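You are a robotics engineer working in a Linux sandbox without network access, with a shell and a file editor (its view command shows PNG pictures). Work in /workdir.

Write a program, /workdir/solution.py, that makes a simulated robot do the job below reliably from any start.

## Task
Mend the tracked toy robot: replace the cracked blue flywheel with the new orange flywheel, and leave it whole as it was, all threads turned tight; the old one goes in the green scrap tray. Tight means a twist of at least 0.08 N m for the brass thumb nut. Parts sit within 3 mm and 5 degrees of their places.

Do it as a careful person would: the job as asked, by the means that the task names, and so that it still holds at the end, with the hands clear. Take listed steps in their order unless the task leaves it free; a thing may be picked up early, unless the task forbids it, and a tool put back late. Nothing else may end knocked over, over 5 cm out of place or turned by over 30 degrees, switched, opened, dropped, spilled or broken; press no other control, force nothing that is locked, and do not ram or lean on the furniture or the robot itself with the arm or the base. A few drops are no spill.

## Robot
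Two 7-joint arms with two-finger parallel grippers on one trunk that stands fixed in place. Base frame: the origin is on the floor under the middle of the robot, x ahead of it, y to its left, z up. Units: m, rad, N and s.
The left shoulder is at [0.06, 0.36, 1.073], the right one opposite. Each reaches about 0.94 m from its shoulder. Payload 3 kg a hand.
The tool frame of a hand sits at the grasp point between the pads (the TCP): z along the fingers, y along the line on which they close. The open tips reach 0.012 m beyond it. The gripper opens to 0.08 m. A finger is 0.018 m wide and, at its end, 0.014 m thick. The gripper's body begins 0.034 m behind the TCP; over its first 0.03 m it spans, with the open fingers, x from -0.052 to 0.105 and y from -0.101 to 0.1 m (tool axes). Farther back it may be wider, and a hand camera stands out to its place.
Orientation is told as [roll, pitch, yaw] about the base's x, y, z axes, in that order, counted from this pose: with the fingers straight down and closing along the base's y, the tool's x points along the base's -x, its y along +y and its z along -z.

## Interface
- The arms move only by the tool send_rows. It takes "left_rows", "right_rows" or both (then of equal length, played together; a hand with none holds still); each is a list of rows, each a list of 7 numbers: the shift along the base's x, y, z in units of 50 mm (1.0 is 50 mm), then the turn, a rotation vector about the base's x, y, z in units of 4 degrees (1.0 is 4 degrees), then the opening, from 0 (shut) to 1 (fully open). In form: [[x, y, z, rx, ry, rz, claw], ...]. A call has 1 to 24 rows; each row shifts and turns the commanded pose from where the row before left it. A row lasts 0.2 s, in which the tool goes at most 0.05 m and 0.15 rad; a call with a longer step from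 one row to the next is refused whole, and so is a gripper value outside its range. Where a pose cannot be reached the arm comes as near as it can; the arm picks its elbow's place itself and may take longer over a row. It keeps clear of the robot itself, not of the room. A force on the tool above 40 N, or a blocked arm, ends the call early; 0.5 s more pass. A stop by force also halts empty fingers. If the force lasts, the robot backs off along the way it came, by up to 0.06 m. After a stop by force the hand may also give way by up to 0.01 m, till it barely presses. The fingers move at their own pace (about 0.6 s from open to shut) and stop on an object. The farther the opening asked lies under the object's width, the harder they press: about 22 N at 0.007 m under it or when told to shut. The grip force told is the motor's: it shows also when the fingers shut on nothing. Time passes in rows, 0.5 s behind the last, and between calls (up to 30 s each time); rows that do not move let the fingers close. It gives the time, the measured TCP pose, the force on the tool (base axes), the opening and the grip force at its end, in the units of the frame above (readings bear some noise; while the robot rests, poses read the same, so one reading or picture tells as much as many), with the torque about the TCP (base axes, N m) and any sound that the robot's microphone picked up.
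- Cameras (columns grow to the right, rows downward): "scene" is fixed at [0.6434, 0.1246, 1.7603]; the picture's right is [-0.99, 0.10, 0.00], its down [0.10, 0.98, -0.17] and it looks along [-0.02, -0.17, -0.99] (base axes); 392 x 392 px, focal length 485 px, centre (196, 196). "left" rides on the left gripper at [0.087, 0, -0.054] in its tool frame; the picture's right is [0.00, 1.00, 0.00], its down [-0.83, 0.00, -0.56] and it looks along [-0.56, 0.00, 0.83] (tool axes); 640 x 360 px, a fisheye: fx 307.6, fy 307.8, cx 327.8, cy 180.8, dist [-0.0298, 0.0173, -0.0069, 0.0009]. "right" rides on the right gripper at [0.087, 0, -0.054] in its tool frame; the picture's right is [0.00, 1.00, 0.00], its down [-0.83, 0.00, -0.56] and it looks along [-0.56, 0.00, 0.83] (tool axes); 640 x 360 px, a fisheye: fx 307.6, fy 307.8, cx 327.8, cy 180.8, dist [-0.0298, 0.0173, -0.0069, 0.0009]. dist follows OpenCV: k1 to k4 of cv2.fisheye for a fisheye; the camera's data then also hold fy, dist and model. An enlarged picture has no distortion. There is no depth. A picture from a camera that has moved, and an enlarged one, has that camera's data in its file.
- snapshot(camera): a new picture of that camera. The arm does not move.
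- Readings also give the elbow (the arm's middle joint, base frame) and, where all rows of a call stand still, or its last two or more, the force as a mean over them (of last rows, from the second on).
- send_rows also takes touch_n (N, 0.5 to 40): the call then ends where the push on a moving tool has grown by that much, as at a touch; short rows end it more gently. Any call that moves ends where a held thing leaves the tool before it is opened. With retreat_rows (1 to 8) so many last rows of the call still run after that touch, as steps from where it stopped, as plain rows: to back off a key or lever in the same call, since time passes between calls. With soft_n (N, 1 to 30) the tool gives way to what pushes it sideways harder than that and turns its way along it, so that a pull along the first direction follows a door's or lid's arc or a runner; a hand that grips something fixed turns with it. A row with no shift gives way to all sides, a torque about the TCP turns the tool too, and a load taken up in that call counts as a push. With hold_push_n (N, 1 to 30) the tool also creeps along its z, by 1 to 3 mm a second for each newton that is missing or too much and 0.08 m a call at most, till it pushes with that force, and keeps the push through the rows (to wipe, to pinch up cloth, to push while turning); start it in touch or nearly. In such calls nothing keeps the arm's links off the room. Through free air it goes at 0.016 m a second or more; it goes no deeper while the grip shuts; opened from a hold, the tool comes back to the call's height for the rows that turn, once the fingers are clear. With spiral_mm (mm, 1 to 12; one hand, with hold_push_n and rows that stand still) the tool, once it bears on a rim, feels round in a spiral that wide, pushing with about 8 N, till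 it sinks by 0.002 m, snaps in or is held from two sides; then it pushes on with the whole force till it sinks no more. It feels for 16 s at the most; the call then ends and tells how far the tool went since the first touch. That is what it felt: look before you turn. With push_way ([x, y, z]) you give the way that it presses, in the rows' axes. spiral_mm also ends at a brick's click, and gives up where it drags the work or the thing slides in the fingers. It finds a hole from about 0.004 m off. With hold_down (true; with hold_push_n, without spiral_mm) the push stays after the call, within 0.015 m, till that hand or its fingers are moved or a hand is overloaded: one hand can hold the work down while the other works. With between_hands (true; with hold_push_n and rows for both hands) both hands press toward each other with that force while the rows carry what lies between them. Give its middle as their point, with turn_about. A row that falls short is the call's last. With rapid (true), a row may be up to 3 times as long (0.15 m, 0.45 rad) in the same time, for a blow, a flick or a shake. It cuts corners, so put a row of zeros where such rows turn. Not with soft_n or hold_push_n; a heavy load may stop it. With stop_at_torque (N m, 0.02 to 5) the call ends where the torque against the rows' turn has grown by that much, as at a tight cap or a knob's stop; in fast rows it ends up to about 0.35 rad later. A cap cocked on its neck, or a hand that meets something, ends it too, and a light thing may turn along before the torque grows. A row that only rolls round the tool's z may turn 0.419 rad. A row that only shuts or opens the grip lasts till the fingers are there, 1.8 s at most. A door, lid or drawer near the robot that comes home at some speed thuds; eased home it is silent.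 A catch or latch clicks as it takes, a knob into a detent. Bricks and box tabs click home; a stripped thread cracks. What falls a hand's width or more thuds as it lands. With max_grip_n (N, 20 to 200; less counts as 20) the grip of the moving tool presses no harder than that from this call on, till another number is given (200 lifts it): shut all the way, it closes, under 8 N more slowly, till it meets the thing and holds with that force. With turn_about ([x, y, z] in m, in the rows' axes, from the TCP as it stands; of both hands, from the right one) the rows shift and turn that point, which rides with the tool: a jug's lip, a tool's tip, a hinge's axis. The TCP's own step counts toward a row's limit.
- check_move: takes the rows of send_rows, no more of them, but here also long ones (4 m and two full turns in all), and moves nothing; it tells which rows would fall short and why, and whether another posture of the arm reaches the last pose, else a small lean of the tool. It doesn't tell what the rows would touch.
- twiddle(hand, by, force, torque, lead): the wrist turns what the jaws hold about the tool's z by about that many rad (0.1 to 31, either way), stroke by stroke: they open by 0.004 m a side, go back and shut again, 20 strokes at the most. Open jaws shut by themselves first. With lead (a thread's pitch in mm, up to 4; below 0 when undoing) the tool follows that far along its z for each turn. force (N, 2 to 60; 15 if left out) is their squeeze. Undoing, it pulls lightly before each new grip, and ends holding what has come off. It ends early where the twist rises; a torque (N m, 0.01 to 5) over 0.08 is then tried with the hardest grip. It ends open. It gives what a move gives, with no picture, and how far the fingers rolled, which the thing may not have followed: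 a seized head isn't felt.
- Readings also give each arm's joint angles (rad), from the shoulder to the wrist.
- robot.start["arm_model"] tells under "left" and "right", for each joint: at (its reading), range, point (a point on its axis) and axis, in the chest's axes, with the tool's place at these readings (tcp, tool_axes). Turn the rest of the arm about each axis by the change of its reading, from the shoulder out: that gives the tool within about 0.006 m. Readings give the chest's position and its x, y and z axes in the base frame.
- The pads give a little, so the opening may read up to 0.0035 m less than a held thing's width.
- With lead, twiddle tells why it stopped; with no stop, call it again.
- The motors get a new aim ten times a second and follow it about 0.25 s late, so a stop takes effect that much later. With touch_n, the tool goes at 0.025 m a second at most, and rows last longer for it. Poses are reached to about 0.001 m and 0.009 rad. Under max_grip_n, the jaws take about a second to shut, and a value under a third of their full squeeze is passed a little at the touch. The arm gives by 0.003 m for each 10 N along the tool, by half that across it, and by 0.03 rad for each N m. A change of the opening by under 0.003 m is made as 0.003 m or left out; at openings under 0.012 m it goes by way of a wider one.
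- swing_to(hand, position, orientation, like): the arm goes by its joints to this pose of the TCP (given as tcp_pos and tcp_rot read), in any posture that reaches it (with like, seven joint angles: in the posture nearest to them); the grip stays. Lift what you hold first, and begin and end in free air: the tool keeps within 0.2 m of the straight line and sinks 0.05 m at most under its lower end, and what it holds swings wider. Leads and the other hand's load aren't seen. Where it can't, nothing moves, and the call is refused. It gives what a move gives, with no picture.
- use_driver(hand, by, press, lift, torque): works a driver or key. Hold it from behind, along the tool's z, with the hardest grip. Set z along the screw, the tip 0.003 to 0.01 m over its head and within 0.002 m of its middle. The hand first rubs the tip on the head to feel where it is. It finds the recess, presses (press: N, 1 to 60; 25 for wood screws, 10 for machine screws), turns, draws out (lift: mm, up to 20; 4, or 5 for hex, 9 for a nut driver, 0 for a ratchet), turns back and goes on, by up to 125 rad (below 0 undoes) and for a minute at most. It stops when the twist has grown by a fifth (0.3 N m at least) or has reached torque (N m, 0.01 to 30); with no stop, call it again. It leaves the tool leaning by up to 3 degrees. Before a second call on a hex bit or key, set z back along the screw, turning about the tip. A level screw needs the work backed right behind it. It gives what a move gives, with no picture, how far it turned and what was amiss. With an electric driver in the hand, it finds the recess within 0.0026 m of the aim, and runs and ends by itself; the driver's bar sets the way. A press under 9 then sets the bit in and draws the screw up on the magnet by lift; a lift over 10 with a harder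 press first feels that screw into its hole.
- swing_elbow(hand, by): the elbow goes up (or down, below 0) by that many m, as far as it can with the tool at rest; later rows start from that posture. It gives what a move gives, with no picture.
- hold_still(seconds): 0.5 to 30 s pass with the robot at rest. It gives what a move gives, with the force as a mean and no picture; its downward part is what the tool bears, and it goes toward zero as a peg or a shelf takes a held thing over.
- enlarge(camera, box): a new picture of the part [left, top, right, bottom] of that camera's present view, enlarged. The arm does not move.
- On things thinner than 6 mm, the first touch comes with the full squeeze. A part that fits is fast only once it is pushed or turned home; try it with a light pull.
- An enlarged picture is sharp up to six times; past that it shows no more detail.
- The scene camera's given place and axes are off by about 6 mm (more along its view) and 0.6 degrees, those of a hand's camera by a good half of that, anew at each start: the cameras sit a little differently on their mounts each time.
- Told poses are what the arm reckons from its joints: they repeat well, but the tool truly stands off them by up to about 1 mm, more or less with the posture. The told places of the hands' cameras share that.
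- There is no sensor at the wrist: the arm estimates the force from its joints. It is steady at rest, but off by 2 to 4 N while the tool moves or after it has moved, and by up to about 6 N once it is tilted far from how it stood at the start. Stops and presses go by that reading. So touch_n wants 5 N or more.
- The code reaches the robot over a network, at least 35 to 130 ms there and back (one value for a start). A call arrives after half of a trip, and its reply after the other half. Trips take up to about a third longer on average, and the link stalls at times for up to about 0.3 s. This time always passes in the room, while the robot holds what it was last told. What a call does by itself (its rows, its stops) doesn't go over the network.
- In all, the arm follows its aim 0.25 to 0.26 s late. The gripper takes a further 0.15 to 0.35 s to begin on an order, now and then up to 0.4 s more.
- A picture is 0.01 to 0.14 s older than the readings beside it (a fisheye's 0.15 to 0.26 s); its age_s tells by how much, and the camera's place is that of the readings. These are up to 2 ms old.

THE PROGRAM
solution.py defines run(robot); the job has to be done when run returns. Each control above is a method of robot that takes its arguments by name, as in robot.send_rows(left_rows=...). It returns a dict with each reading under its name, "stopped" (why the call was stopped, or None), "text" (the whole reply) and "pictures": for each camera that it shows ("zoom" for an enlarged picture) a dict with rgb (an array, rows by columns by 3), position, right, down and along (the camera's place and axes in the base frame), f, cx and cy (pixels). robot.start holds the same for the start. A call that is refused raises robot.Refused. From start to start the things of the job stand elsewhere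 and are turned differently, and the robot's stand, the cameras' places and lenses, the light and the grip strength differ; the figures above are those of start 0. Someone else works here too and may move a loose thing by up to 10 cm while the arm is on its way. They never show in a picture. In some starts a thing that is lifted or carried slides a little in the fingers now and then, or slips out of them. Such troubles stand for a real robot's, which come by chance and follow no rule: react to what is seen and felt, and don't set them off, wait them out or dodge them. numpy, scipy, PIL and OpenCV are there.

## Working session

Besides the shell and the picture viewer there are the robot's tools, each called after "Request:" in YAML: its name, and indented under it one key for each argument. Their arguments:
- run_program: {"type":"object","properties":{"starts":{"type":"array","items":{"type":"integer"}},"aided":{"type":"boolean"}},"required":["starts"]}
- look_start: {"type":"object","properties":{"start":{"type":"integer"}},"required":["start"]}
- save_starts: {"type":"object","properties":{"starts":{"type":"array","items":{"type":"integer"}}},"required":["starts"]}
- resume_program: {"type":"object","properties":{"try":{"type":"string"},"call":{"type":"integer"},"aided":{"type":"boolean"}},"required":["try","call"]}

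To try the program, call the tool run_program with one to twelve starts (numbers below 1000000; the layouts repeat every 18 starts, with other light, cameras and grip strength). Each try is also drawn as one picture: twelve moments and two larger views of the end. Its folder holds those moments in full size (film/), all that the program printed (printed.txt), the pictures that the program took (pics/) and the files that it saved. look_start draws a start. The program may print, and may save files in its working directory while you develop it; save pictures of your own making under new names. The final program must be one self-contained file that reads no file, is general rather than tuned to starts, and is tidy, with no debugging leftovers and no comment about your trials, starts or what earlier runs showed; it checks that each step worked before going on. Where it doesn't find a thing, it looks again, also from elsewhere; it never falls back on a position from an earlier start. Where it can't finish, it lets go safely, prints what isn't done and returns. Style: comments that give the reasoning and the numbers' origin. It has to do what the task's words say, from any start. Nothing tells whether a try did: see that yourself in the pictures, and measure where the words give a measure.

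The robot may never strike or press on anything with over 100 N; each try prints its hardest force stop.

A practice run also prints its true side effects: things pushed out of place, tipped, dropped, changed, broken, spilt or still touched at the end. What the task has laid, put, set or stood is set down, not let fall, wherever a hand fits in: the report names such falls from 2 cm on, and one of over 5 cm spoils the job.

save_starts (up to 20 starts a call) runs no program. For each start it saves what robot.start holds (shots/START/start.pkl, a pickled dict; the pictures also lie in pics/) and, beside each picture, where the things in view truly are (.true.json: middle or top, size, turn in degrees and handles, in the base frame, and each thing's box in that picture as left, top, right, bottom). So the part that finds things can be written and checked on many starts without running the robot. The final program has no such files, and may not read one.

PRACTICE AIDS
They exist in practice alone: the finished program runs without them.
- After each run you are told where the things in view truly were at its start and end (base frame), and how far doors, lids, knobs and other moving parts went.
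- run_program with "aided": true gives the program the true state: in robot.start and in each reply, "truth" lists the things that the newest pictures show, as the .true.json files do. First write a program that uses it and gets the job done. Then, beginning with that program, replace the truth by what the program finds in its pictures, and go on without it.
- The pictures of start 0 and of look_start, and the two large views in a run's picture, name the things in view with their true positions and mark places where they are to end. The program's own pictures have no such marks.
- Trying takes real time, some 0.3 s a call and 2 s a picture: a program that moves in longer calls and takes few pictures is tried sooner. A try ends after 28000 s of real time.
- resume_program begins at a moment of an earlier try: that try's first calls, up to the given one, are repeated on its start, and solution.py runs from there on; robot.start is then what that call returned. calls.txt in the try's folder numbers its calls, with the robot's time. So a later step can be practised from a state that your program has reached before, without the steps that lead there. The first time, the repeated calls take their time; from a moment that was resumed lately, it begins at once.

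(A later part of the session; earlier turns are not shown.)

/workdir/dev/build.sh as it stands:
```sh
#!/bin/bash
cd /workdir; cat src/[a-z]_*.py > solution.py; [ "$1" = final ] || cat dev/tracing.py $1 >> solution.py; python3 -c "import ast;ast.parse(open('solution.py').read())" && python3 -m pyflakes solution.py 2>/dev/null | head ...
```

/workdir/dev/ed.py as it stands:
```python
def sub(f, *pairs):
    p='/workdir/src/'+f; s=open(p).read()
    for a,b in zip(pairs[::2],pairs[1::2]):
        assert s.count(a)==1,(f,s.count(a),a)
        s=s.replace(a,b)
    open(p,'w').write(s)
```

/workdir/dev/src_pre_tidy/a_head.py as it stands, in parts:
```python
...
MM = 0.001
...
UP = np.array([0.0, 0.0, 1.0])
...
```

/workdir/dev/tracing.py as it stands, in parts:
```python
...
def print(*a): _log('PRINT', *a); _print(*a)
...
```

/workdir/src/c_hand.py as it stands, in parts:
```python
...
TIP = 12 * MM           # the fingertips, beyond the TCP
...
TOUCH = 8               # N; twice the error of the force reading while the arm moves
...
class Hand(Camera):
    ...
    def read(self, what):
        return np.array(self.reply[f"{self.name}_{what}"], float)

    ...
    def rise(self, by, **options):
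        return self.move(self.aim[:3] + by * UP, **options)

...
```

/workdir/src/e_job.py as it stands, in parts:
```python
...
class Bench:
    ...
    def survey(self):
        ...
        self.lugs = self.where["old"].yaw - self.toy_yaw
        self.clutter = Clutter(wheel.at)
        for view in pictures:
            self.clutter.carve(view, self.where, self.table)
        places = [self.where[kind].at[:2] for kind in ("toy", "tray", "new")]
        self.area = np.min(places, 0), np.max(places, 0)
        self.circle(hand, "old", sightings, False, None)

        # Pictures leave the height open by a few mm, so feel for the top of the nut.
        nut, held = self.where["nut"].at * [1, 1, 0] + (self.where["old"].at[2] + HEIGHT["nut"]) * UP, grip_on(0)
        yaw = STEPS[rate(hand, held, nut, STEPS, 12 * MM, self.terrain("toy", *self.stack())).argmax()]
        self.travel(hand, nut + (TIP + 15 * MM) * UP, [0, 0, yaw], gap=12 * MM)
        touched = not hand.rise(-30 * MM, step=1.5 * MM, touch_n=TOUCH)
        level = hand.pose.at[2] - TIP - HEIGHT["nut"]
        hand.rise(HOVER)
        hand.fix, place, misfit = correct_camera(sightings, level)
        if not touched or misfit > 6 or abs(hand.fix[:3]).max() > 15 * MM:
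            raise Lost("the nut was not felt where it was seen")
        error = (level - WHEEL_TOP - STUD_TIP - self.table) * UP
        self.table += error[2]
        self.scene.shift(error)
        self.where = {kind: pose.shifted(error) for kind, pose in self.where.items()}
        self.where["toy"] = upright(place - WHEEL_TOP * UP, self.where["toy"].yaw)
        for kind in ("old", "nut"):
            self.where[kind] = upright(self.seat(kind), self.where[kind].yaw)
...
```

View /workdir/runs/074_start36019/film.png

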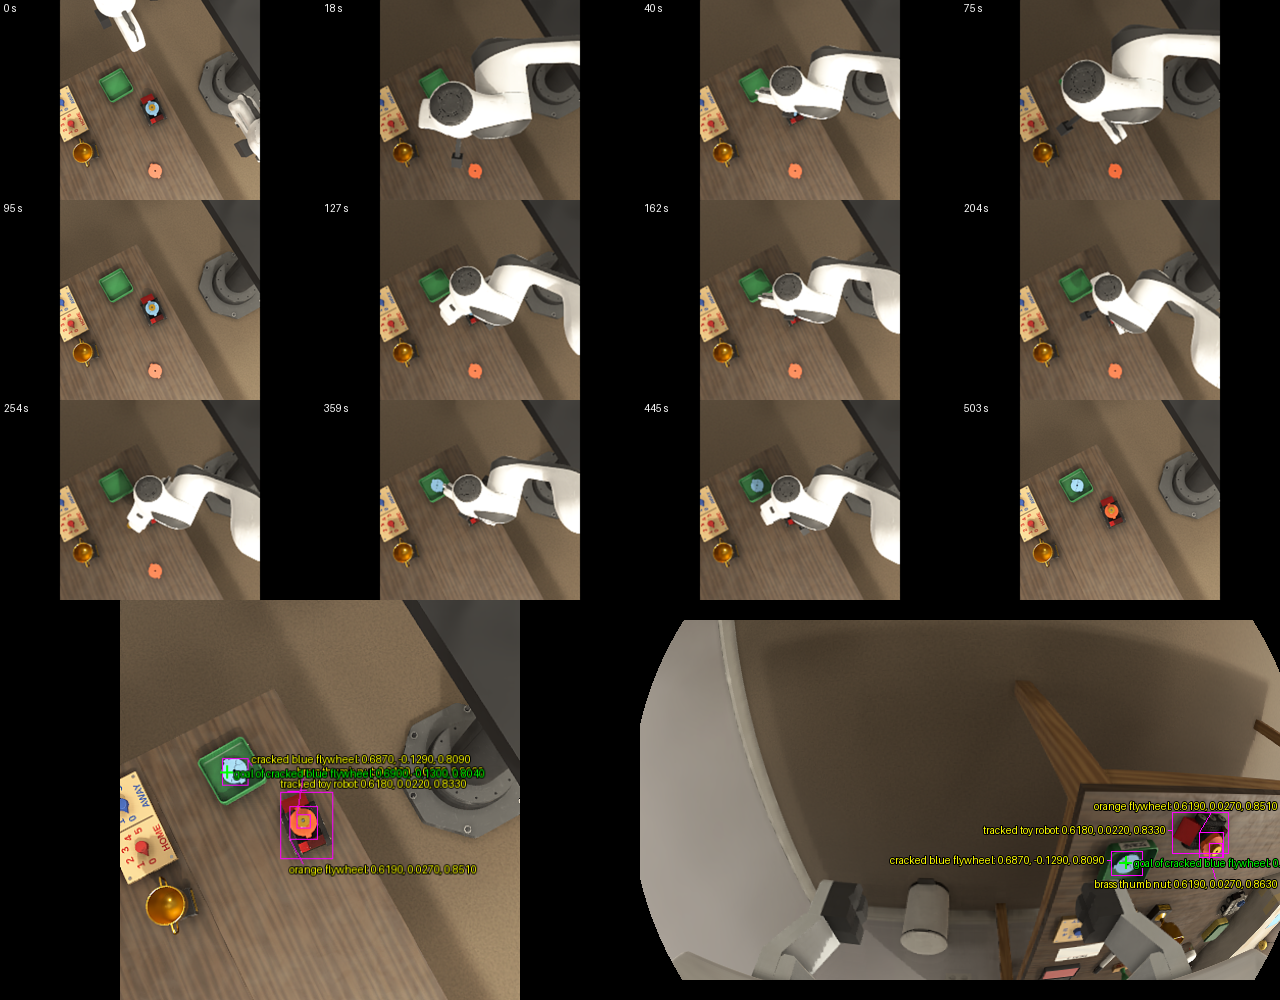

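```bash
cd /workdir; cat dev/tracing.py; cat dev/tr.sh; dev/build.sh
```

```text
# ======================= development tracing (not part of the final program) =======================
import json as _json, pickle as _pickle, time as _time, traceback as _tb
_T = {'f': None, 'n': 0, 'job': None, 'depth': 0}
np.set_printoptions(precision=4, suppress=True, linewidth=200)
def _log(*a):
    j = _T['job']; t = max(float(h.reply['time_s']) for h in j.hands) if j else 0
    _T['f'].write(f"{t:6.1f} " + '  ' * _T['depth'] + ' '.join(str(x) for x in a) + '\n'); _T['f'].flush()
def _fmt(x):
    if isinstance(x, Pose): return f"<{np.round(x.at,4).tolist()} yaw {np.degrees(x.yaw):.1f} tilt {np.degrees(x.tilt):.1f} s {x.share:.2f}>"
    if isinstance(x, Camera): return x.name
    if isinstance(x, View): return f"pic{getattr(x,'n','')}"
    if isinstance(x, Grip): return f"Grip({x.hand.name} lean {np.arcsin(x.held.axes[0,2]):.2f} yaw {x.yaw:.2f} w {x.width:.3f})"
    if isinstance(x, Place): return f"Place({np.round(x.top,3).tolist()})"
    if isinstance(x, (list, tuple)): return '[' + ' '.join(_fmt(y) for y in x[:3 if x and not isinstance(x[0], float) else 30]) + ']'
    if isinstance(x, float): return f"{x:.4f}"
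    if isinstance(x, np.ndarray): return str(np.round(x, 4).tolist())
    return str(x)[:40]
def _wrap(cls, name, enter=True):
    f = getattr(cls, name)
    def g(self, *a, **k):
        if enter: _log(name, *map(_fmt, a)); _T['depth'] += 1
        try: r = f(self, *a, **k)
        finally: _T['depth'] -= enter
        if not enter: _log(name, *map(_fmt, a[:2]), '->', _fmt(r))
        elif r is not None: _log('  ->', _fmt(r))
        return r
    setattr(cls, name, g)
for _n in 'survey find_all calibrate take close_on thread_holds lay set_aside mount remove_nut scrap_old tighten align_wheel last_look back_off release find'.split(): _wrap(Job, _n)
for _n in 'choose_grip choose_place over_nut nut_rise lower_onto inspect_stud lug_error'.split(): _wrap(Job, _n, False)
for _n in 'loosen straighten_toy spin turn_over extend_map look_closely draw_clear'.split(): _wrap(Job, _n)
_stroke = Job.stroke
def _s(self, start, turn, press):
    _T.update(stroking=True, st=[]); r = _stroke(self, start, turn, press); _T['stroking'] = False
    if abs(turn) < 0.5 or press < 0: _log(f'stroke {np.degrees(start):.0f} {np.degrees(turn):.0f} press {press*1000:.1f} F {r:.0f}', *_T['st'][:2])
    return r
Job.stroke = _s
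_firm = Job.firm_strokes
def _fs(self, arc, way):
    for m, d in _firm(self, arc, way):
        _log(f'FIRM moved {m} dragged {np.degrees(d):.1f}'); yield m, d
Job.firm_strokes = _fs
def _wrapfit(name):
    f = globals()[name]
    def g(view, model, guess, *a, **k):
        r = f(view, model, guess, *a, **k)
        if k.get('lean') != 0.2: _log(name, _fmt(view), model.edges.__name__[:-6], _fmt(r), 'off', np.round((r.at - guess.at) * 1000, 1).tolist())
        return r
    globals()[name] = g
_wrapfit('fit'); _wrapfit('fit_flat')
_ft = fit_tumbled
def fit_tumbled(view, kind, *a):
    t = _time.time(); _T['depth'] += 3; r = _ft(view, kind, *a); _T['depth'] -= 3; _log('TUMBLED', _fmt(view), kind, _fmt(r), f'{_time.time()-t:.1f}s'); return r
_cc = correct_camera
def correct_camera(s, level):
    r = _cc(s, level); _log('camera', np.round(r[0][:3] * 1000, 1), np.round(np.degrees(r[0][3:]), 2), r[1], f'misfit {r[2]:.1f}', level); return r
def _wrappic(name):
    f = getattr(Camera, name)
    def g(self, *a):
        v = f(self, *a)
        if v is None: _log('not in view'); return v
        _T['n'] += 1; v.n = _T['n']; cv2.imwrite(f'p{v.n:03d}.png', v.rgb[..., ::-1]); j = _T['job']
        e = dict(n=v.n, camera=self.name, how=name, cam={k: x for k, x in v.picture.items() if k != 'rgb'}, fix=v.fix, where={k: (p.at, p.axes) for k, p in j.where.items()}, table=j.table,
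                 read={k: x for k, x in getattr(self,'reply',{}).items() if k.startswith(self.name)})
        with open('pics.pkl', 'ab') as o: _pickle.dump(e, o)
        return v
    setattr(Camera, name, g)
_wrappic('wide'); _wrappic('close')
_follow = Hand.follow
def _f(self, w, *a, **k):
    r = _follow(self, w, *a, **k)
    tr = {t['name']: t for t in self.reply.get('truth', []) if 'centre' in t}
    if tr and _T.get('stroking'):
        n, t = tr.get('brass thumb nut'), tr.get('tracked toy robot')
        if n and t: _T['st'].append(f"[n{wrap(n['yaw']-t['yaw'],360):.0f} t{t['yaw']:.0f} M{self.read('moment')[2]:.2f}]")
    if not r: _log('STOP', self.name, str(self.reply['stopped'])[:75] if self.reply['stopped'] else ('SHORT', [l[20:] for l in self.reply['text'].split(chr(10)) if ' hand ' in l], self.read('joint angles')), 'goal', np.array(w)[-1], 'at', self.pose.at, 'F', self.read('force'), 'gap', self.read('finger_gap'))
    return r
Hand.follow = _f
_unw = Hand.unwind
def _u(self):
    q = self.read('joint angles'); _unw(self)
    if abs(q[2]) > 0.3: _log('UNWIND', self.name, q[:3], self.read('joint angles')[:3], self.reply['stopped'])
Hand.unwind = _u
_carve = Clutter.carve
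def _c(self, view, where, table):
    _carve(self, view, where, table); t = Terrain(self, where, table).heights
    cv2.imwrite('map.png', cv2.applyColorMap((np.sqrt(t / 0.2) * 255).clip(0, 255).astype(np.uint8), cv2.COLORMAP_TURBO)[::-1])
Clutter.carve = _c
_init = Job.__init__
def _i(self, robot): _init(self, robot); _T['job'] = self
Job.__init__ = _i
_print = print
def print(*a): _log('PRINT', *a); _print(*a)
class _Rb:
    def __init__(s, r): s.r, s.calls = r, 0; s.start, s.Refused = r.start, r.Refused
    def __getattr__(s, k):
        f = getattr(s.r, k)
        def g(**a): s.calls += 1; s.last = f(**a); return s.last
        return g
def _dump(j):
    d = {k: v for k, v in j.__dict__.items() if k not in ('robot', 'scene', 'hands', 'worker', 'where', 'clutter', 'missed')}
    def cam(c): return {k: ((v.at, v.axes, 'P') if isinstance(v, Pose) else v) for k, v in c.__dict__.items() if k != 'robot'}
    for c in j.hands: c.reply = {k: v for k, v in c.reply.items() if k != 'pictures'}
    import gzip; _pickle.dump((d, [cam(c) for c in (j.scene, *j.hands)], j.hands.index(j.worker), {k: (p.at, p.axes) for k, p in j.where.items()}, j.clutter.__dict__), gzip.open(f'state{j.robot.calls}.pkl', 'wb', 1)); _log('STATE', j.robot.calls)
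def _load(robot, path):
    import gzip; d, cams, w, where, cl = _pickle.load(gzip.open(path)); j = Job.__new__(Job); j.missed = []; j.__dict__.update(d); j.robot = robot; objs = []
    for cls, c in zip((Camera, Hand, Hand), cams):
        o = cls.__new__(cls); o.__dict__.update({k: (Pose(*v[:2]) if isinstance(v, tuple) and v[-1] == 'P' else v) for k, v in c.items()}); o.robot = robot; objs.append(o)
    j.scene, j.hands = objs[0], objs[1:]; j.worker = j.hands[w]; j.where = {k: Pose(*v) for k, v in where.items()}; j.clutter = Clutter.__new__(Clutter); j.clutter.__dict__.update(cl); _T['job'] = j; return j
_ns = Job.next_step
def _n2(self):
    if self.worker and self.worker.calibrated and not self.unsure: _dump(self)
    return _ns(self)
Job.next_step = _n2
_run = run
def run(robot):
    _T.update(f=open('trace.txt', 'w'), n=0, depth=0, job=None); t0 = _time.time()
    try: _run(_Rb(robot))
    except Exception: print(_tb.format_exc()[-900:])
    _log('END pictures', _T['n'], 'real', round(_time.time() - t0))
#!/bin/bash
grep -v "find \|fit_flat\|^ *[0-9.]* *->\|camera\|           fit\| wheel <\|stroke\|FIRM\|choose_place\|back_off\|find_all\|release" /workdir/runs/$1/trace.txt | sed -E 's/\[(Place\([^)]*\) ?)+\]//g' | cut -c1-${2:-190}
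2094 solution.py
```

Request:
run_program:
  starts: [36019]

```text
start 36019: the program ran to its end; ended at 426 s after 276 calls; force stops 0; side effects: none; picture: runs/075_start36019/film.png
truly, at the start (base frame, m): tracked toy robot middle [0.612, 0.015, 0.833], turned -93.0 degrees; orange flywheel middle [0.708, 0.218, 0.805], turned -86.0 degrees; brass thumb nut middle [0.612, 0.019, 0.863], turned -93.0 degrees; cracked blue flywheel middle [0.612, 0.019, 0.851], turned -93.0 degrees; green scrap tray top [0.69, -0.13, 0.804], turned -87.0 degrees; green scrap tray middle [0.69, -0.13, 0.813], turned -87.0 degrees
truly, at the end (base frame, m): tracked toy robot middle [0.618, 0.017, 0.833], turned -94.0 degrees; orange flywheel middle [0.618, 0.022, 0.851], turned -92.0 degrees; brass thumb nut middle [0.618, 0.022, 0.863], turned -26.0 degrees; cracked blue flywheel middle [0.687, -0.129, 0.809], turned -82.0 degrees; green scrap tray top [0.69, -0.13, 0.804], turned -87.0 degrees
truly, parts that move: red score dial turns from 0 (shut) to 200 (open) degrees: 0 at the start, 0 to 0 on the way, 0 at the end; blue score dial turns from 0 (shut) to 200 (open) degrees: 0 at the start, 0 to 0 on the way, 0 at the end; white flipper toy robot rear wheels turns from 0 (shut) to 360 (open) degrees: -0 at the start, -0 to -0 on the way, -0 at the end; white flipper toy robot front wheels turns from 0 (shut) to 360 (open) degrees: -0 at the start, -0 to -0 on the way, -0 at the end; grey scoop of the white robot turns from 0 (shut) to 70 (open) degrees: -0 at the start, -0 to -0 on the way, -0 at the end
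The toy robot is mended.
```

```bash
cd /workdir; sed -n '225,326p' runs/074_start36019/calls.txt | awk '{printf "%s:%s:%s  ", $1,$2,substr($4,1,4)} END {print ""}'; grep -n "STOP\|camera" runs/075_start36019/trace.txt | cut -c1-260 | head -14; grep "stroke" runs/075_start36019/trace.txt | cut -c1-100
```

```text
225:380.6:enla  226:384.5:send  227:387.5:send  228:388.9:send  229:392.8:send  230:395.8:send  231:397.2:send  232:401.0:send  233:404.1:send  234:405.3:send  235:405.4:enla  236:405.8:enla  237:406.2:snap  238:409.1:send  239:410.8:send  240:412.2:send  241:412.3:enla  242:412.8:snap  243:415.1:send  244:416.7:send  245:418.1:send  246:418.2:enla  247:418.7:snap  248:421.0:send  249:422.4:send  250:423.8:send  251:423.9:enla  252:424.4:snap  253:426.7:send  254:428.1:send  255:429.6:send  256:429.7:enla  257:430.2:snap  258:431.9:send  259:433.5:send  260:434.9:send  261:435.0:enla  262:435.5:snap  263:437.8:send  264:439.4:send  265:440.8:send  266:441.0:enla  267:441.5:snap  268:443.8:send  269:445.4:send  270:446.8:send  271:446.9:enla  272:447.4:snap  273:449.6:send  274:451.5:send  275:452.9:send  276:454.4:send  277:458.0:send  278:459.7:swin  279:459.8:snap  280:459.9:enla  281:460.2:enla  282:460.6:enla  283:460.8:enla  284:460.9:enla  285:464.9:send  286:465.0:enla  287:465.3:enla  288:465.6:snap  289:468.5:send  290:470.1:send  291:471.5:send  292:471.7:enla  293:472.1:snap  294:474.4:send  295:476.0:send  296:477.5:send  297:477.6:enla  298:478.0:snap  299:479.6:send  300:479.7:enla  301:480.0:snap  302:481.7:send  303:481.8:enla  304:482.2:snap  305:485.3:send  306:486.7:send  307:487.9:send  308:489.3:send  309:489.4:enla  310:489.8:snap  311:491.7:send  312:491.8:enla  313:492.1:snap  314:493.2:send  315:495.0:send  316:495.8:send  317:497.2:send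  318:497.4:enla  319:497.7:snap  320:501.4:send  321:501.5:snap  322:501.6:enla  323:501.9:enla  324:502.2:enla  325:502.4:enla  326:502.6:enla  
6:  14.0   camera [-0.  0.  0.] [0.08 0.03 0.02] [0.6155 0.0174 0.8676] misfit 0.3 None
8:  18.2   camera [0.1 2.6 1.8] [0.06 0.08 0.05] [0.6126 0.0191 0.8678] misfit 0.5 None
10:  22.3   camera [-0.   2.9  2. ] [0.08 0.09 0.06] [0.6122 0.0191 0.8679] misfit 0.4 None
12:  26.4   camera [-0.1  3.   2.1] [0.11 0.1  0.07] [0.6123 0.0191 0.8679] misfit 0.4 None
33:  41.9   camera [-0.   3.4  2.4] [0.2  0.1  0.08] [0.6122 0.019  0.8671] misfit 0.5 None
35:  45.8   camera [0.1 3.3 2.3] [0.16 0.09 0.1 ] [0.6121 0.019  0.8672] misfit 0.5 None
37:  49.7   camera [0.  3.4 2.3] [0.17 0.11 0.11] [0.6121 0.019  0.8672] misfit 0.5 None
39:  53.6   camera [-0.   3.3  2.3] [0.15 0.1  0.09] [0.6121 0.0189 0.8673] misfit 0.6 None
40:  64.5   STOP left stopped in row 21 (left hand): the force on the tool changed by as much as  goal [ 0.6122  0.0192  0.8783  0.      0.     -1.3963  0.012 ] at [0.6123 0.0193 0.8822] F [ 0.9 -0.4  1.1] gap 0.012
41:  65.5   camera [-0.  -2.8 11.3] [0.16 0.1  0.08] [0.6122 0.0189 0.8562] misfit 0.6 0.8562
91: 179.1       STOP left stopped in row 8 (left hand): the force on the tool changed by as much as w goal [ 0.7119  0.0157  0.8062  0.0028  0.0006 -0.778   0.    ] at [0.7123 0.0153 0.8136] F [ 0.8  0.7 -0.5] gap 0.023
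113: 202.9     STOP left stopped in row 9 (left hand): the force on the tool changed by as much as w goal [ 0.6868 -0.1296  0.8116  0.0018  0.0027 -0.9033  0.    ] at [ 0.6871 -0.1294  0.819 ] F [0.  0.3 0.9] gap 0.0471
136: 233.4   STOP left stopped in row 8 (left hand): the force on the tool changed by as much as w goal [ 0.6107  0.0192  0.8527  0.0004 -0.0049 -1.3965  0.    ] at [0.6116 0.0193 0.8608] F [ 1.1  0.6 -1.2] gap 0.046
154: 258.1   STOP left stopped in row 4 (left hand): the force on the tool changed by as much as w goal [ 0.6113  0.0191  0.8685  0.005   0.0009 -0.8077  0.    ] at [0.6106 0.0192 0.877 ] F [ 1.1  0.2 -0.7] gap 0.023
  73.4     stroke -82 22 press 8.0 F 12
  79.0     stroke -89 22 press 9.2 F 12
  85.0     stroke -97 22 press 10.6 F 14
 346.8   stroke -80 -22 press 11.5 F 15
 352.7   stroke -73 -22 press 11.4 F 21
 358.6   stroke -65 -22 press 9.7 F 16
 364.3   stroke -58 -22 press 8.8 F 14
 369.7   stroke -80 -22 press 9.8 F 13
 375.3   stroke -73 -22 press 11.3 F 15
 381.5   stroke -65 -22 press 11.1 F 16
 387.2   stroke -58 -22 press 10.6 F 11
 392.7   stroke -80 -22 press 11.5 F 19
 398.6   stroke -73 -22 press 9.8 F 15
 410.3   stroke -95 17 press -1.0 F -1
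```

```bash
cd /workdir; python3 - <<'EOF'
import glob,re,numpy as np
seen={}
for f in sorted(glob.glob('runs/*/trace.txt')):
    L=[l for l in open(f) if ' camera [' in l]
    for a,b in zip(L,L[1:]):
        if a.strip().endswith('None') and not b.strip().endswith('None'):
            za=float(re.findall(r'\[([^\]]*)\]',a)[2].split()[2]); zb=float(b.split()[-1])
            seen[f.split('start')[1].split('/')[0]]=(za-zb)*1000; break
v=np.array(list(seen.values())); print(len(v), v.mean(), v.std(), np.sort(v).round(1))
EOF
cat > solution.py <<'EOF'
def run(robot):
    print(robot.start['text'][:1500])
EOF
```

```text
89 0.15730337078654066 4.214205181580569 [-12.6  -8.6  -8.   -7.6  -7.2  -6.   -5.8  -4.7  -4.6  -4.6  -4.5  -4.2
  -4.1  -4.1  -4.   -3.7  -3.5  -3.4  -3.3  -3.2  -3.1  -3.1  -3.1  -3.1
  -2.6  -2.5  -2.1  -2.1  -2.   -1.8  -1.6  -1.6  -1.4  -1.3  -1.2  -1.1
  -0.9  -0.6  -0.6  -0.5   0.1   0.1   0.2   0.2   0.4   0.5   0.5   0.6
   0.7   0.7   0.8   0.9   1.2   1.4   1.5   1.8   2.1   2.1   2.3   2.4
   2.4   2.7   2.8   3.    3.2   3.2   3.2   3.3   3.4   3.5   3.7   3.7
   3.8   4.    4.5   4.6   4.6   4.6   4.7   4.7   5.    5.    5.6   5.6
   5.9   6.    9.   10.7  11.1]
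```

Request:
resume_program:
  try: "074_start36019"
  call: 274

```text
start 36019: the program ran to its end; ended at 452 s after 0 calls; force stops 1, the hardest at 40 N; side effects: flywheel nut is still touched; picture: runs/076_start36019/film.png
truly, at the start (base frame, m): tracked toy robot middle [0.612, 0.015, 0.833], turned -93.0 degrees; orange flywheel middle [0.708, 0.218, 0.805], turned -86.0 degrees; brass thumb nut middle [0.612, 0.019, 0.863], turned -93.0 degrees; cracked blue flywheel middle [0.612, 0.019, 0.851], turned -93.0 degrees; green scrap tray top [0.69, -0.13, 0.804], turned -87.0 degrees; green scrap tray middle [0.69, -0.13, 0.813], turned -87.0 degrees
truly, at the end (base frame, m): tracked toy robot middle [0.616, 0.019, 0.833], turned -108.0 degrees; orange flywheel middle [0.618, 0.023, 0.851], turned -110.0 degrees; brass thumb nut middle [0.618, 0.023, 0.863], turned 36.0 degrees; cracked blue flywheel middle [0.687, -0.129, 0.809], turned -79.0 degrees; green scrap tray top [0.69, -0.13, 0.804], turned -87.0 degrees; green scrap tray middle [0.69, -0.13, 0.813], turned -87.0 degrees; trophy cup middle [0.885, 0.05, 0.853], turned -100.0 degrees; red score dial middle [0.903, -0.077, 0.817], turned to 0.0 degrees (shut 0.0, open 200.0); blue score dial middle [0.903, -0.169, 0.817], turned to 0.0 degrees (shut 0.0, open 200.0); blue armour brick middle [0.891, 0.375, 0.842], turned 10.0 degrees
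truly, parts that move: red score dial turns from 0 (shut) to 200 (open) degrees: 0 at the start, 0 to 0 on the way, 0 at the end; blue score dial turns from 0 (shut) to 200 (open) degrees: 0 at the start, 0 to 0 on the way, 0 at the end; white flipper toy robot rear wheels turns from 0 (shut) to 360 (open) degrees: -0 at the start, -0 to -0 on the way, -0 at the end; white flipper toy robot front wheels turns from 0 (shut) to 360 (open) degrees: -0 at the start, -0 to -0 on the way, -0 at the end; grey scoop of the white robot turns from 0 (shut) to 70 (open) degrees: -0 at the start, -0 to -0 on the way, -0 at the end
time_s: 451.5
left_tcp_pos: [0.6177, 0.0221, 0.8676]
left_tcp_rot: [-0.002, 0.002, -1.271]
left_force: [-0.8, 2.6, 0.1]
left_moment: [-0.22, -0.16, 0.02]
left_finger_gap: 0.023
left_grasp_force: 21.5
left_joint angles: [-0.117, 0.738, 0.754, 1.778, -0.635, 0.888, -0.344]
left_elbow: [0.3219, 0.3339, 1.2658]
right_tcp_pos: [0.3996, -0.4201, 1.1028]
right_tcp_rot: [-0.002, -0.002, 0.0]
right_force: [0.4, -0.2, 0.7]
right_moment: [0.05, 0.14, 0.12]
right_finger_gap: 0.08
right_grasp_force: 0.1
right_joint angles: [0.049, -0.681, -0.194, 2.608, -0.131, 1.208, -0.056]
right_elbow: [-0.075, -0.3828, 1.3691]
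left joints allow a turn about the tool's z of: [3.491, -3.316]
chest position: [-0.0001, 0.0002, 1.0729]
chest axes: [[1.0, 0.0, 0.0], [0.0, 1.0, -0.0001], [0.0, 0.0001, 1.0]]
stops so far: 1, the hardest at 40 N
stopped in row 5 (left hand): the force on the tool passed its limit at 40 N (the readings are from after the stop); the commanded pose is now the measured one
```

Request:
resume_program:
  try: "074_start36019"
  call: 36

```text
start 36019: the program ran to its end; ended at 62 s after 0 calls; force stops 0; side effects: flywheel nut is still touched; picture: runs/077_start36019/film.png
truly, at the start (base frame, m): tracked toy robot middle [0.612, 0.015, 0.833], turned -93.0 degrees; orange flywheel middle [0.708, 0.218, 0.805], turned -86.0 degrees; brass thumb nut middle [0.612, 0.019, 0.863], turned -93.0 degrees; cracked blue flywheel middle [0.612, 0.019, 0.851], turned -93.0 degrees; green scrap tray top [0.69, -0.13, 0.804], turned -87.0 degrees; green scrap tray middle [0.69, -0.13, 0.813], turned -87.0 degrees
truly, at the end (base frame, m): tracked toy robot middle [0.612, 0.015, 0.833], turned -93.0 degrees; orange flywheel middle [0.708, 0.218, 0.805], turned -86.0 degrees; brass thumb nut middle [0.612, 0.019, 0.863], turned -93.0 degrees; cracked blue flywheel middle [0.612, 0.019, 0.851], turned -93.0 degrees; green scrap tray top [0.69, -0.13, 0.804], turned -87.0 degrees; green scrap tray middle [0.69, -0.13, 0.813], turned -87.0 degrees; trophy cup middle [0.885, 0.05, 0.853], turned -100.0 degrees; red score dial middle [0.903, -0.077, 0.817], turned to 0.0 degrees (shut 0.0, open 200.0); blue score dial middle [0.903, -0.169, 0.817], turned to 0.0 degrees (shut 0.0, open 200.0)
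truly, parts that move: red score dial turns from 0 (shut) to 200 (open) degrees: 0 at the start, 0 to 0 on the way, 0 at the end; blue score dial turns from 0 (shut) to 200 (open) degrees: 0 at the start, 0 to 0 on the way, 0 at the end
time_s: 62.2
left_tcp_pos: [0.6122, 0.0202, 0.8819]
left_tcp_rot: [-0.002, 0.0, -1.4]
left_force: [-1.1, 2.4, 6.4]
left_moment: [0.0, 0.0, 0.07]
left_finger_gap: 0.012
left_grasp_force: 0.1
left_joint angles: [-0.133, 0.707, 0.778, 1.796, -0.62, 0.901, -0.475]
left_elbow: [0.3159, 0.3359, 1.2748]
right_tcp_pos: [0.3993, -0.4202, 1.1029]
right_tcp_rot: [-0.002, -0.002, 0.0]
right_force: [-1.0, -0.4, 0.7]
right_moment: [0.09, -0.16, 0.12]
right_finger_gap: 0.08
right_grasp_force: 0.1
right_joint angles: [0.052, -0.682, -0.197, 2.608, -0.133, 1.208, -0.054]
right_elbow: [-0.075, -0.3828, 1.3691]
left joints allow a turn about the tool's z of: [3.316, -3.491]
chest position: [-0.0003, 0.0001, 1.0729]
chest axes: [[1.0, 0.0, 0.0002], [0.0, 1.0, 0.0], [-0.0002, 0.0, 1.0]]
```

```bash
cd /workdir; python3 - <<'EOF'
exec(open('dev/ed.py').read())
sub('e_job.py',
'''        # Pictures leave the height open by a few mm, so feel for the top of the nut.
''',
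'''        # Pictures leave the height as open as the camera's place, about 4 mm. So feel for the top of
        # the nut, allowing for five times that either way.
''',
'''nut + (TIP + 15 * MM) * UP''', '''nut + (TIP + 20 * MM) * UP''',
'''hand.rise(-30 * MM, step=1.5 * MM, touch_n=TOUCH)
        level''', '''hand.rise(-44 * MM, step=2 * MM, touch_n=TOUCH)
        level''',
'''abs(hand.fix[:3]).max() > 15 * MM''', '''abs(hand.fix[:3]).max() > 22 * MM''')
EOF
grep -n "Pictures leave" -A14 src/e_job.py
```

```text
344:        # Pictures leave the height as open as the camera's place, about 4 mm. So feel for the top of
345-        # the nut, allowing for five times that either way.
346-        nut, held = self.where["nut"].at * [1, 1, 0] + (self.where["old"].at[2] + HEIGHT["nut"]) * UP, grip_on(0)
347-        yaw = STEPS[rate(hand, held, nut, STEPS, 12 * MM, self.terrain("toy", *self.stack())).argmax()]
348-        self.travel(hand, nut + (TIP + 20 * MM) * UP, [0, 0, yaw], gap=12 * MM)
349-        touched = not hand.rise(-44 * MM, step=2 * MM, touch_n=TOUCH)
350-        level = hand.pose.at[2] - TIP - HEIGHT["nut"]
351-        hand.rise(HOVER)
352-        hand.fix, place, misfit = correct_camera(sightings, level)
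353-        if not touched or misfit > 6 or abs(hand.fix[:3]).max() > 22 * MM:
354-            raise Lost("the nut was not felt where it was seen")
355-        error = (level - WHEEL_TOP - STUD_TIP - self.table) * UP
356-        self.table += error[2]
357-        self.scene.shift(error)
358-        self.where = {kind: pose.shifted(error) for kind, pose in self.where.items()}
```

```bash
cd /workdir; dev/build.sh
```

```text
2095 solution.py
```

Request:
run_program:
  starts: [36171,36190,36209,36228,36247,36266,36285,36304,36323]

```text
start 36171: the program ran to its end; ended at 506 s after 339 calls; force stops 0; side effects: none; picture: runs/078_start36171/film.png
truly, at the start (base frame, m): tracked toy robot middle [0.743, 0.108, 0.833], turned -125.0 degrees; orange flywheel middle [0.692, 0.271, 0.805], turned -138.0 degrees; brass thumb nut middle [0.746, 0.112, 0.863], turned -125.0 degrees; cracked blue flywheel middle [0.746, 0.112, 0.851], turned -125.0 degrees; green scrap tray top [0.69, -0.08, 0.804], turned -87.0 degrees; green scrap tray middle [0.69, -0.08, 0.813], turned -87.0 degrees; blue score dial middle [0.903, -0.119, 0.817], turned to 0.0 degrees (shut 0.0, open 200.0); red score dial middle [0.903, -0.027, 0.817], turned to 0.0 degrees (shut 0.0, open 200.0); trophy cup middle [0.885, 0.1, 0.853], turned -100.0 degrees
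truly, at the end (base frame, m): tracked toy robot middle [0.738, 0.107, 0.833], turned -129.0 degrees; orange flywheel middle [0.741, 0.111, 0.851], turned -128.0 degrees; brass thumb nut middle [0.741, 0.111, 0.863], turned 136.0 degrees; cracked blue flywheel middle [0.689, -0.079, 0.809], turned -126.0 degrees; green scrap tray top [0.69, -0.08, 0.804], turned -87.0 degrees
truly, parts that move: blue score dial turns from 0 (shut) to 200 (open) degrees: 0 at the start, 0 to 0 on the way, 0 at the end; red score dial turns from 0 (shut) to 200 (open) degrees: 0 at the start, 0 to 0 on the way, 0 at the end; white flipper toy robot rear wheels turns from 0 (shut) to 360 (open) degrees: -0 at the start, -0 to -0 on the way, -0 at the end; grey scoop of the white robot turns from 0 (shut) to 70 (open) degrees: -0 at the start, -0 to -0 on the way, -0 at the end; white flipper toy robot front wheels turns from 0 (shut) to 360 (open) degrees: -0 at the start, -0 to -0 on the way, -0 at the end
The toy robot is mended.

start 36190: the program ran to its end; ended at 398 s after 274 calls; force stops 0; side effects: none; picture: runs/078_start36190/film.png
truly, at the start (base frame, m): tracked toy robot middle [0.704, -0.034, 0.833], turned -147.0 degrees; orange flywheel middle [0.603, 0.091, 0.805], turned -87.0 degrees; brass thumb nut middle [0.708, -0.031, 0.863], turned -147.0 degrees; cracked blue flywheel middle [0.708, -0.031, 0.851], turned -147.0 degrees; green scrap tray top [0.69, -0.23, 0.804], turned -87.0 degrees; green scrap tray middle [0.69, -0.23, 0.813], turned -87.0 degrees; blue score dial middle [0.903, -0.269, 0.817], turned to 0.0 degrees (shut 0.0, open 200.0); red score dial middle [0.903, -0.177, 0.817], turned to 0.0 degrees (shut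 0.0, open 200.0); trophy cup middle [0.885, -0.05, 0.853], turned -100.0 degrees
truly, at the end (base frame, m): tracked toy robot middle [0.701, -0.036, 0.833], turned -149.0 degrees; orange flywheel middle [0.704, -0.034, 0.851], turned -149.0 degrees; brass thumb nut middle [0.705, -0.034, 0.863], turned 117.0 degrees; cracked blue flywheel middle [0.691, -0.23, 0.809], turned -146.0 degrees; green scrap tray top [0.69, -0.23, 0.804], turned -87.0 degrees
truly, parts that move: blue score dial turns from 0 (shut) to 200 (open) degrees: 0 at the start, 0 to 0 on the way, 0 at the end; red score dial turns from 0 (shut) to 200 (open) degrees: 0 at the start, 0 to 0 on the way, 0 at the end; white flipper toy robot rear wheels turns from 0 (shut) to 360 (open) degrees: -0 at the start, -0 to -0 on the way, -0 at the end; grey scoop of the white robot turns from 0 (shut) to 70 (open) degrees: -0 at the start, -0 to -0 on the way, -0 at the end; white flipper toy robot front wheels turns from 0 (shut) to 360 (open) degrees: -0 at the start, -0 to -0 on the way, -0 at the end
The toy robot is mended.

start 36209: the program ran to its end; ended at 418 s after 279 calls; force stops 0; side effects: none; picture: runs/078_start36209/film.png
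truly, at the start (base frame, m): tracked toy robot middle [0.602, 0.088, 0.833], turned -126.0 degrees; orange flywheel middle [0.719, 0.006, 0.805], turned -176.0 degrees; brass thumb nut middle [0.605, 0.092, 0.863], turned -126.0 degrees; cracked blue flywheel middle [0.605, 0.092, 0.851], turned -126.0 degrees; green scrap tray top [0.64, -0.13, 0.804], turned -87.0 degrees; green scrap tray middle [0.64, -0.13, 0.813], turned -87.0 degrees
truly, at the end (base frame, m): tracked toy robot middle [0.596, 0.105, 0.833], turned -134.0 degrees; orange flywheel middle [0.599, 0.109, 0.851], turned -135.0 degrees; brass thumb nut middle [0.599, 0.109, 0.863], turned 72.0 degrees; cracked blue flywheel middle [0.641, -0.127, 0.809], turned -116.0 degrees; green scrap tray top [0.64, -0.13, 0.804], turned -87.0 degrees
truly, parts that move: red score dial turns from 0 (shut) to 200 (open) degrees: 0 at the start, 0 to 0 on the way, 0 at the end; white flipper toy robot rear wheels turns from 0 (shut) to 360 (open) degrees: -0 at the start, -0 to -0 on the way, -0 at the end; blue score dial turns from 0 (shut) to 200 (open) degrees: 0 at the start, 0 to 0 on the way, 0 at the end; grey scoop of the white robot turns from 0 (shut) to 70 (open) degrees: -0 at the start, -0 to -0 on the way, -0 at the end; white flipper toy robot front wheels turns from 0 (shut) to 360 (open) degrees: -0 at the start, -0 to -0 on the way, -0 at the end
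The toy robot is mended.

start 36228: the program ran to its end; ended at 443 s after 285 calls; force stops 0; side effects: none; picture: runs/078_start36228/film.png
truly, at the start (base frame, m): tracked toy robot middle [0.68, -0.011, 0.833], turned -155.0 degrees; orange flywheel middle [0.732, 0.138, 0.805], turned -6.0 degrees; brass thumb nut middle [0.685, -0.009, 0.863], turned -155.0 degrees; cracked blue flywheel middle [0.685, -0.01, 0.851], turned -155.0 degrees; green scrap tray top [0.64, -0.18, 0.804], turned -87.0 degrees; green scrap tray middle [0.64, -0.18, 0.813], turned -87.0 degrees; blue armour brick middle [0.841, 0.325, 0.842], turned 10.0 degrees; white flipper toy robot rear wheels middle [0.844, 0.325, 0.811], turned to -0.0 degrees (shut 0.0, open 360.0); white flipper toy robot middle [0.881, 0.332, 0.819], turned 10.0 degrees; grey scoop of the white robot middle [0.898, 0.335, 0.824], turned to -0.0 degrees (shut 0.0, open 70.0); white flipper toy robot front wheels middle [0.888, 0.333, 0.811], turned to -0.0 degrees (shut 0.0, open 360.0); trophy cup middle [0.835, 0.0, 0.853], turned -100.0 degrees; blue score dial middle [0.853, -0.219, 0.817], turned to 0.0 degrees (shut 0.0, open 200.0)
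truly, at the end (base frame, m): tracked toy robot middle [0.669, -0.012, 0.833], turned -163.0 degrees; orange flywheel middle [0.673, -0.011, 0.851], turned 18.0 degrees; brass thumb nut middle [0.673, -0.011, 0.863], turned 110.0 degrees; cracked blue flywheel middle [0.642, -0.181, 0.809], turned -149.0 degrees; green scrap tray top [0.64, -0.18, 0.804], turned -87.0 degrees
truly, parts that move: white flipper toy robot rear wheels turns from 0 (shut) to 360 (open) degrees: -0 at the start, -0 to -0 on the way, -0 at the end; grey scoop of the white robot turns from 0 (shut) to 70 (open) degrees: -0 at the start, -0 to -0 on the way, -0 at the end; white flipper toy robot front wheels turns from 0 (shut) to 360 (open) degrees: -0 at the start, -0 to -0 on the way, -0 at the end; blue score dial turns from 0 (shut) to 200 (open) degrees: 0 at the start, 0 to 0 on the way, 0 at the end; red score dial turns from 0 (shut) to 200 (open) degrees: 0 at the start, 0 to 0 on the way, 0 at the end; dial turns from 0 (shut) to 355 (open) degrees: 0 at the start, 0 to 0 on the way, 0 at the end; bell plunger slides from 0 (shut) to 6 (open) mm: -0 at the start, -0 to -0 on the way, -0 at the end
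The toy robot is mended.

start 36247: the program ran to its end; ended at 436 s after 286 calls; force stops 0; side effects: none; picture: runs/078_start36247/film.png
truly, at the start (base frame, m): tracked toy robot middle [0.653, -0.03, 0.833], turned -180.0 degrees; orange flywheel middle [0.772, 0.182, 0.805], turned -95.0 degrees; brass thumb nut middle [0.658, -0.03, 0.863], turned -180.0 degrees; cracked blue flywheel middle [0.657, -0.03, 0.851], turned -180.0 degrees; green scrap tray top [0.69, -0.23, 0.804], turned -87.0 degrees; green scrap tray middle [0.69, -0.23, 0.813], turned -87.0 degrees; blue armour brick middle [0.891, 0.275, 0.842], turned 10.0 degrees; white flipper toy robot rear wheels middle [0.894, 0.275, 0.811], turned to -0.0 degrees (shut 0.0, open 360.0); white flipper toy robot middle [0.931, 0.282, 0.819], turned 10.0 degrees
truly, at the end (base frame, m): tracked toy robot middle [0.654, -0.032, 0.833], turned 172.0 degrees; orange flywheel middle [0.658, -0.032, 0.851], turned 172.0 degrees; brass thumb nut middle [0.658, -0.032, 0.863], turned 50.0 degrees; cracked blue flywheel middle [0.691, -0.23, 0.809], turned -166.0 degrees; green scrap tray top [0.69, -0.23, 0.804], turned -87.0 degrees
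truly, parts that move: white flipper toy robot rear wheels turns from 0 (shut) to 360 (open) degrees: -0 at the start, -0 to -0 on the way, -0 at the end; red score dial turns from 0 (shut) to 200 (open) degrees: 0 at the start, 0 to 0 on the way, 0 at the end; blue score dial turns from 0 (shut) to 200 (open) degrees: 0 at the start, 0 to 0 on the way, 0 at the end; grey scoop of the white robot turns from 0 (shut) to 70 (open) degrees: -0 at the start, -0 to -0 on the way, -0 at the end; white flipper toy robot front wheels turns from 0 (shut) to 360 (open) degrees: -0 at the start, -0 to -0 on the way, -0 at the end; dial turns from 0 (shut) to 355 (open) degrees: 0 at the start, 0 to 0 on the way, 0 at the end; bell plunger slides from 0 (shut) to 6 (open) mm: -0 at the start, -0 to -0 on the way, -0 at the end
The toy robot is mended.

start 36266: the program ran to its end; ended at 445 s after 293 calls; force stops 0; side effects: none; picture: runs/078_start36266/film.png
truly, at the start (base frame, m): tracked toy robot middle [0.751, 0.059, 0.833], turned -173.0 degrees; orange flywheel middle [0.771, 0.199, 0.805], turned 112.0 degrees; brass thumb nut middle [0.756, 0.059, 0.863], turned -173.0 degrees; cracked blue flywheel middle [0.756, 0.059, 0.851], turned -173.0 degrees; green scrap tray top [0.74, -0.08, 0.804], turned -87.0 degrees; green scrap tray middle [0.74, -0.08, 0.813], turned -87.0 degrees
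truly, at the end (base frame, m): tracked toy robot middle [0.752, 0.058, 0.833], turned 173.0 degrees; orange flywheel middle [0.757, 0.057, 0.851], turned 172.0 degrees; brass thumb nut middle [0.757, 0.057, 0.863], turned -77.0 degrees; cracked blue flywheel middle [0.741, -0.079, 0.809], turned 165.0 degrees; green scrap tray top [0.74, -0.08, 0.804], turned -87.0 degrees
truly, parts that move: red score dial turns from 0 (shut) to 200 (open) degrees: 0 at the start, 0 to 0 on the way, 0 at the end; blue score dial turns from 0 (shut) to 200 (open) degrees: 0 at the start, 0 to 0 on the way, 0 at the end; white flipper toy robot rear wheels turns from 0 (shut) to 360 (open) degrees: -0 at the start, -0 to -0 on the way, -0 at the end; grey scoop of the white robot turns from 0 (shut) to 70 (open) degrees: -0 at the start, -0 to -0 on the way, -0 at the end; white flipper toy robot front wheels turns from 0 (shut) to 360 (open) degrees: -0 at the start, -0 to -0 on the way, -0 at the end; dial turns from 0 (shut) to 355 (open) degrees: 0 at the start, 0 to 0 on the way, 0 at the end
The toy robot is mended.

start 36285: the program ran to its end; ended at 459 s after 305 calls; force stops 0; side effects: none; picture: runs/078_start36285/film.png
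truly, at the start (base frame, m): tracked toy robot middle [0.745, 0.02, 0.833], turned -80.0 degrees; orange flywheel middle [0.722, 0.163, 0.805], turned 115.0 degrees; brass thumb nut middle [0.744, 0.024, 0.863], turned -80.0 degrees; cracked blue flywheel middle [0.744, 0.024, 0.851], turned -80.0 degrees; green scrap tray top [0.79, -0.13, 0.804], turned -87.0 degrees; green scrap tray middle [0.79, -0.13, 0.813], turned -87.0 degrees
truly, at the end (base frame, m): tracked toy robot middle [0.741, 0.018, 0.833], turned -80.0 degrees; orange flywheel middle [0.74, 0.023, 0.851], turned 99.0 degrees; brass thumb nut middle [0.741, 0.023, 0.863], turned 35.0 degrees; cracked blue flywheel middle [0.791, -0.131, 0.809], turned -98.0 degrees; green scrap tray top [0.79, -0.13, 0.804], turned -87.0 degrees
truly, parts that move: red score dial turns from 0 (shut) to 200 (open) degrees: 0 at the start, 0 to 0 on the way, 0 at the end; blue score dial turns from 0 (shut) to 200 (open) degrees: 0 at the start, 0 to 0 on the way, 0 at the end; white flipper toy robot rear wheels turns from 0 (shut) to 360 (open) degrees: -0 at the start, -0 to -0 on the way, -0 at the end; white flipper toy robot front wheels turns from 0 (shut) to 360 (open) degrees: -0 at the start, -0 to -0 on the way, -0 at the end; grey scoop of the white robot turns from 0 (shut) to 70 (open) degrees: -0 at the start, -0 to -0 on the way, -0 at the end
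The toy robot is mended.

start 36304: the program ran to its end; ended at 429 s after 277 calls; force stops 0; side effects: none; picture: runs/078_start36304/film.png
truly, at the start (base frame, m): tracked toy robot middle [0.554, 0.069, 0.833], turned -120.0 degrees; orange flywheel middle [0.687, 0.139, 0.805], turned -83.0 degrees; brass thumb nut middle [0.557, 0.073, 0.863], turned -120.0 degrees; cracked blue flywheel middle [0.557, 0.073, 0.851], turned -120.0 degrees; green scrap tray top [0.59, -0.08, 0.804], turned -87.0 degrees; green scrap tray middle [0.59, -0.08, 0.813], turned -87.0 degrees; blue score dial middle [0.803, -0.119, 0.817], turned to 0.0 degrees (shut 0.0, open 200.0); blue armour brick middle [0.791, 0.425, 0.842], turned 10.0 degrees; white flipper toy robot rear wheels middle [0.794, 0.425, 0.811], turned to -0.0 degrees (shut 0.0, open 360.0); red score dial middle [0.803, -0.027, 0.817], turned to 0.0 degrees (shut 0.0, open 200.0); white flipper toy robot middle [0.831, 0.432, 0.819], turned 10.0 degrees; trophy cup middle [0.785, 0.1, 0.853], turned -100.0 degrees
truly, at the end (base frame, m): tracked toy robot middle [0.554, 0.068, 0.833], turned -121.0 degrees; orange flywheel middle [0.557, 0.072, 0.851], turned -121.0 degrees; brass thumb nut middle [0.556, 0.071, 0.863], turned 29.0 degrees; cracked blue flywheel middle [0.59, -0.081, 0.809], turned -125.0 degrees; green scrap tray top [0.59, -0.08, 0.804], turned -87.0 degrees
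truly, parts that move: blue score dial turns from 0 (shut) to 200 (open) degrees: 0 at the start, 0 to 0 on the way, 0 at the end; white flipper toy robot rear wheels turns from 0 (shut) to 360 (open) degrees: -0 at the start, -0 to -0 on the way, -0 at the end; red score dial turns from 0 (shut) to 200 (open) degrees: 0 at the start, 0 to 0 on the way, 0 at the end; white flipper toy robot front wheels turns from 0 (shut) to 360 (open) degrees: -0 at the start, -0 to -0 on the way, -0 at the end; grey scoop of the white robot turns from 0 (shut) to 70 (open) degrees: -0 at the start, -0 to -0 on the way, -0 at the end
Trying to put the nut back on: the thumb nut is not where it was.
The toy robot is mended.

start 36323: the program ran to its end; ended at 461 s after 303 calls; force stops 0; side effects: none; picture: runs/078_start36323/film.png
truly, at the start (base frame, m): tracked toy robot middle [0.724, 0.013, 0.833], turned -88.0 degrees; orange flywheel middle [0.873, 0.07, 0.805], turned -4.0 degrees; brass thumb nut middle [0.724, 0.017, 0.863], turned -88.0 degrees; cracked blue flywheel middle [0.724, 0.017, 0.851], turned -88.0 degrees; green scrap tray top [0.79, -0.13, 0.804], turned -87.0 degrees; green scrap tray middle [0.79, -0.13, 0.813], turned -87.0 degrees
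truly, at the end (base frame, m): tracked toy robot middle [0.727, 0.011, 0.833], turned -88.0 degrees; orange flywheel middle [0.726, 0.016, 0.851], turned -88.0 degrees; brass thumb nut middle [0.726, 0.016, 0.863], turned 77.0 degrees; cracked blue flywheel middle [0.791, -0.127, 0.809], turned -91.0 degrees; green scrap tray top [0.79, -0.13, 0.804], turned -87.0 degrees
truly, parts that move: red score dial turns from 0 (shut) to 200 (open) degrees: 0 at the start, 0 to 0 on the way, 0 at the end; blue score dial turns from 0 (shut) to 200 (open) degrees: 0 at the start, 0 to 0 on the way, 0 at the end; white flipper toy robot rear wheels turns from 0 (shut) to 360 (open) degrees: -0 at the start, -0 to -0 on the way, -0 at the end; white flipper toy robot front wheels turns from 0 (shut) to 360 (open) degrees: -0 at the start, -0 to -0 on the way, -0 at the end; grey scoop of the white robot turns from 0 (shut) to 70 (open) degrees: -0 at the start, -0 to -0 on the way, -0 at the end
The toy robot is mended.
```

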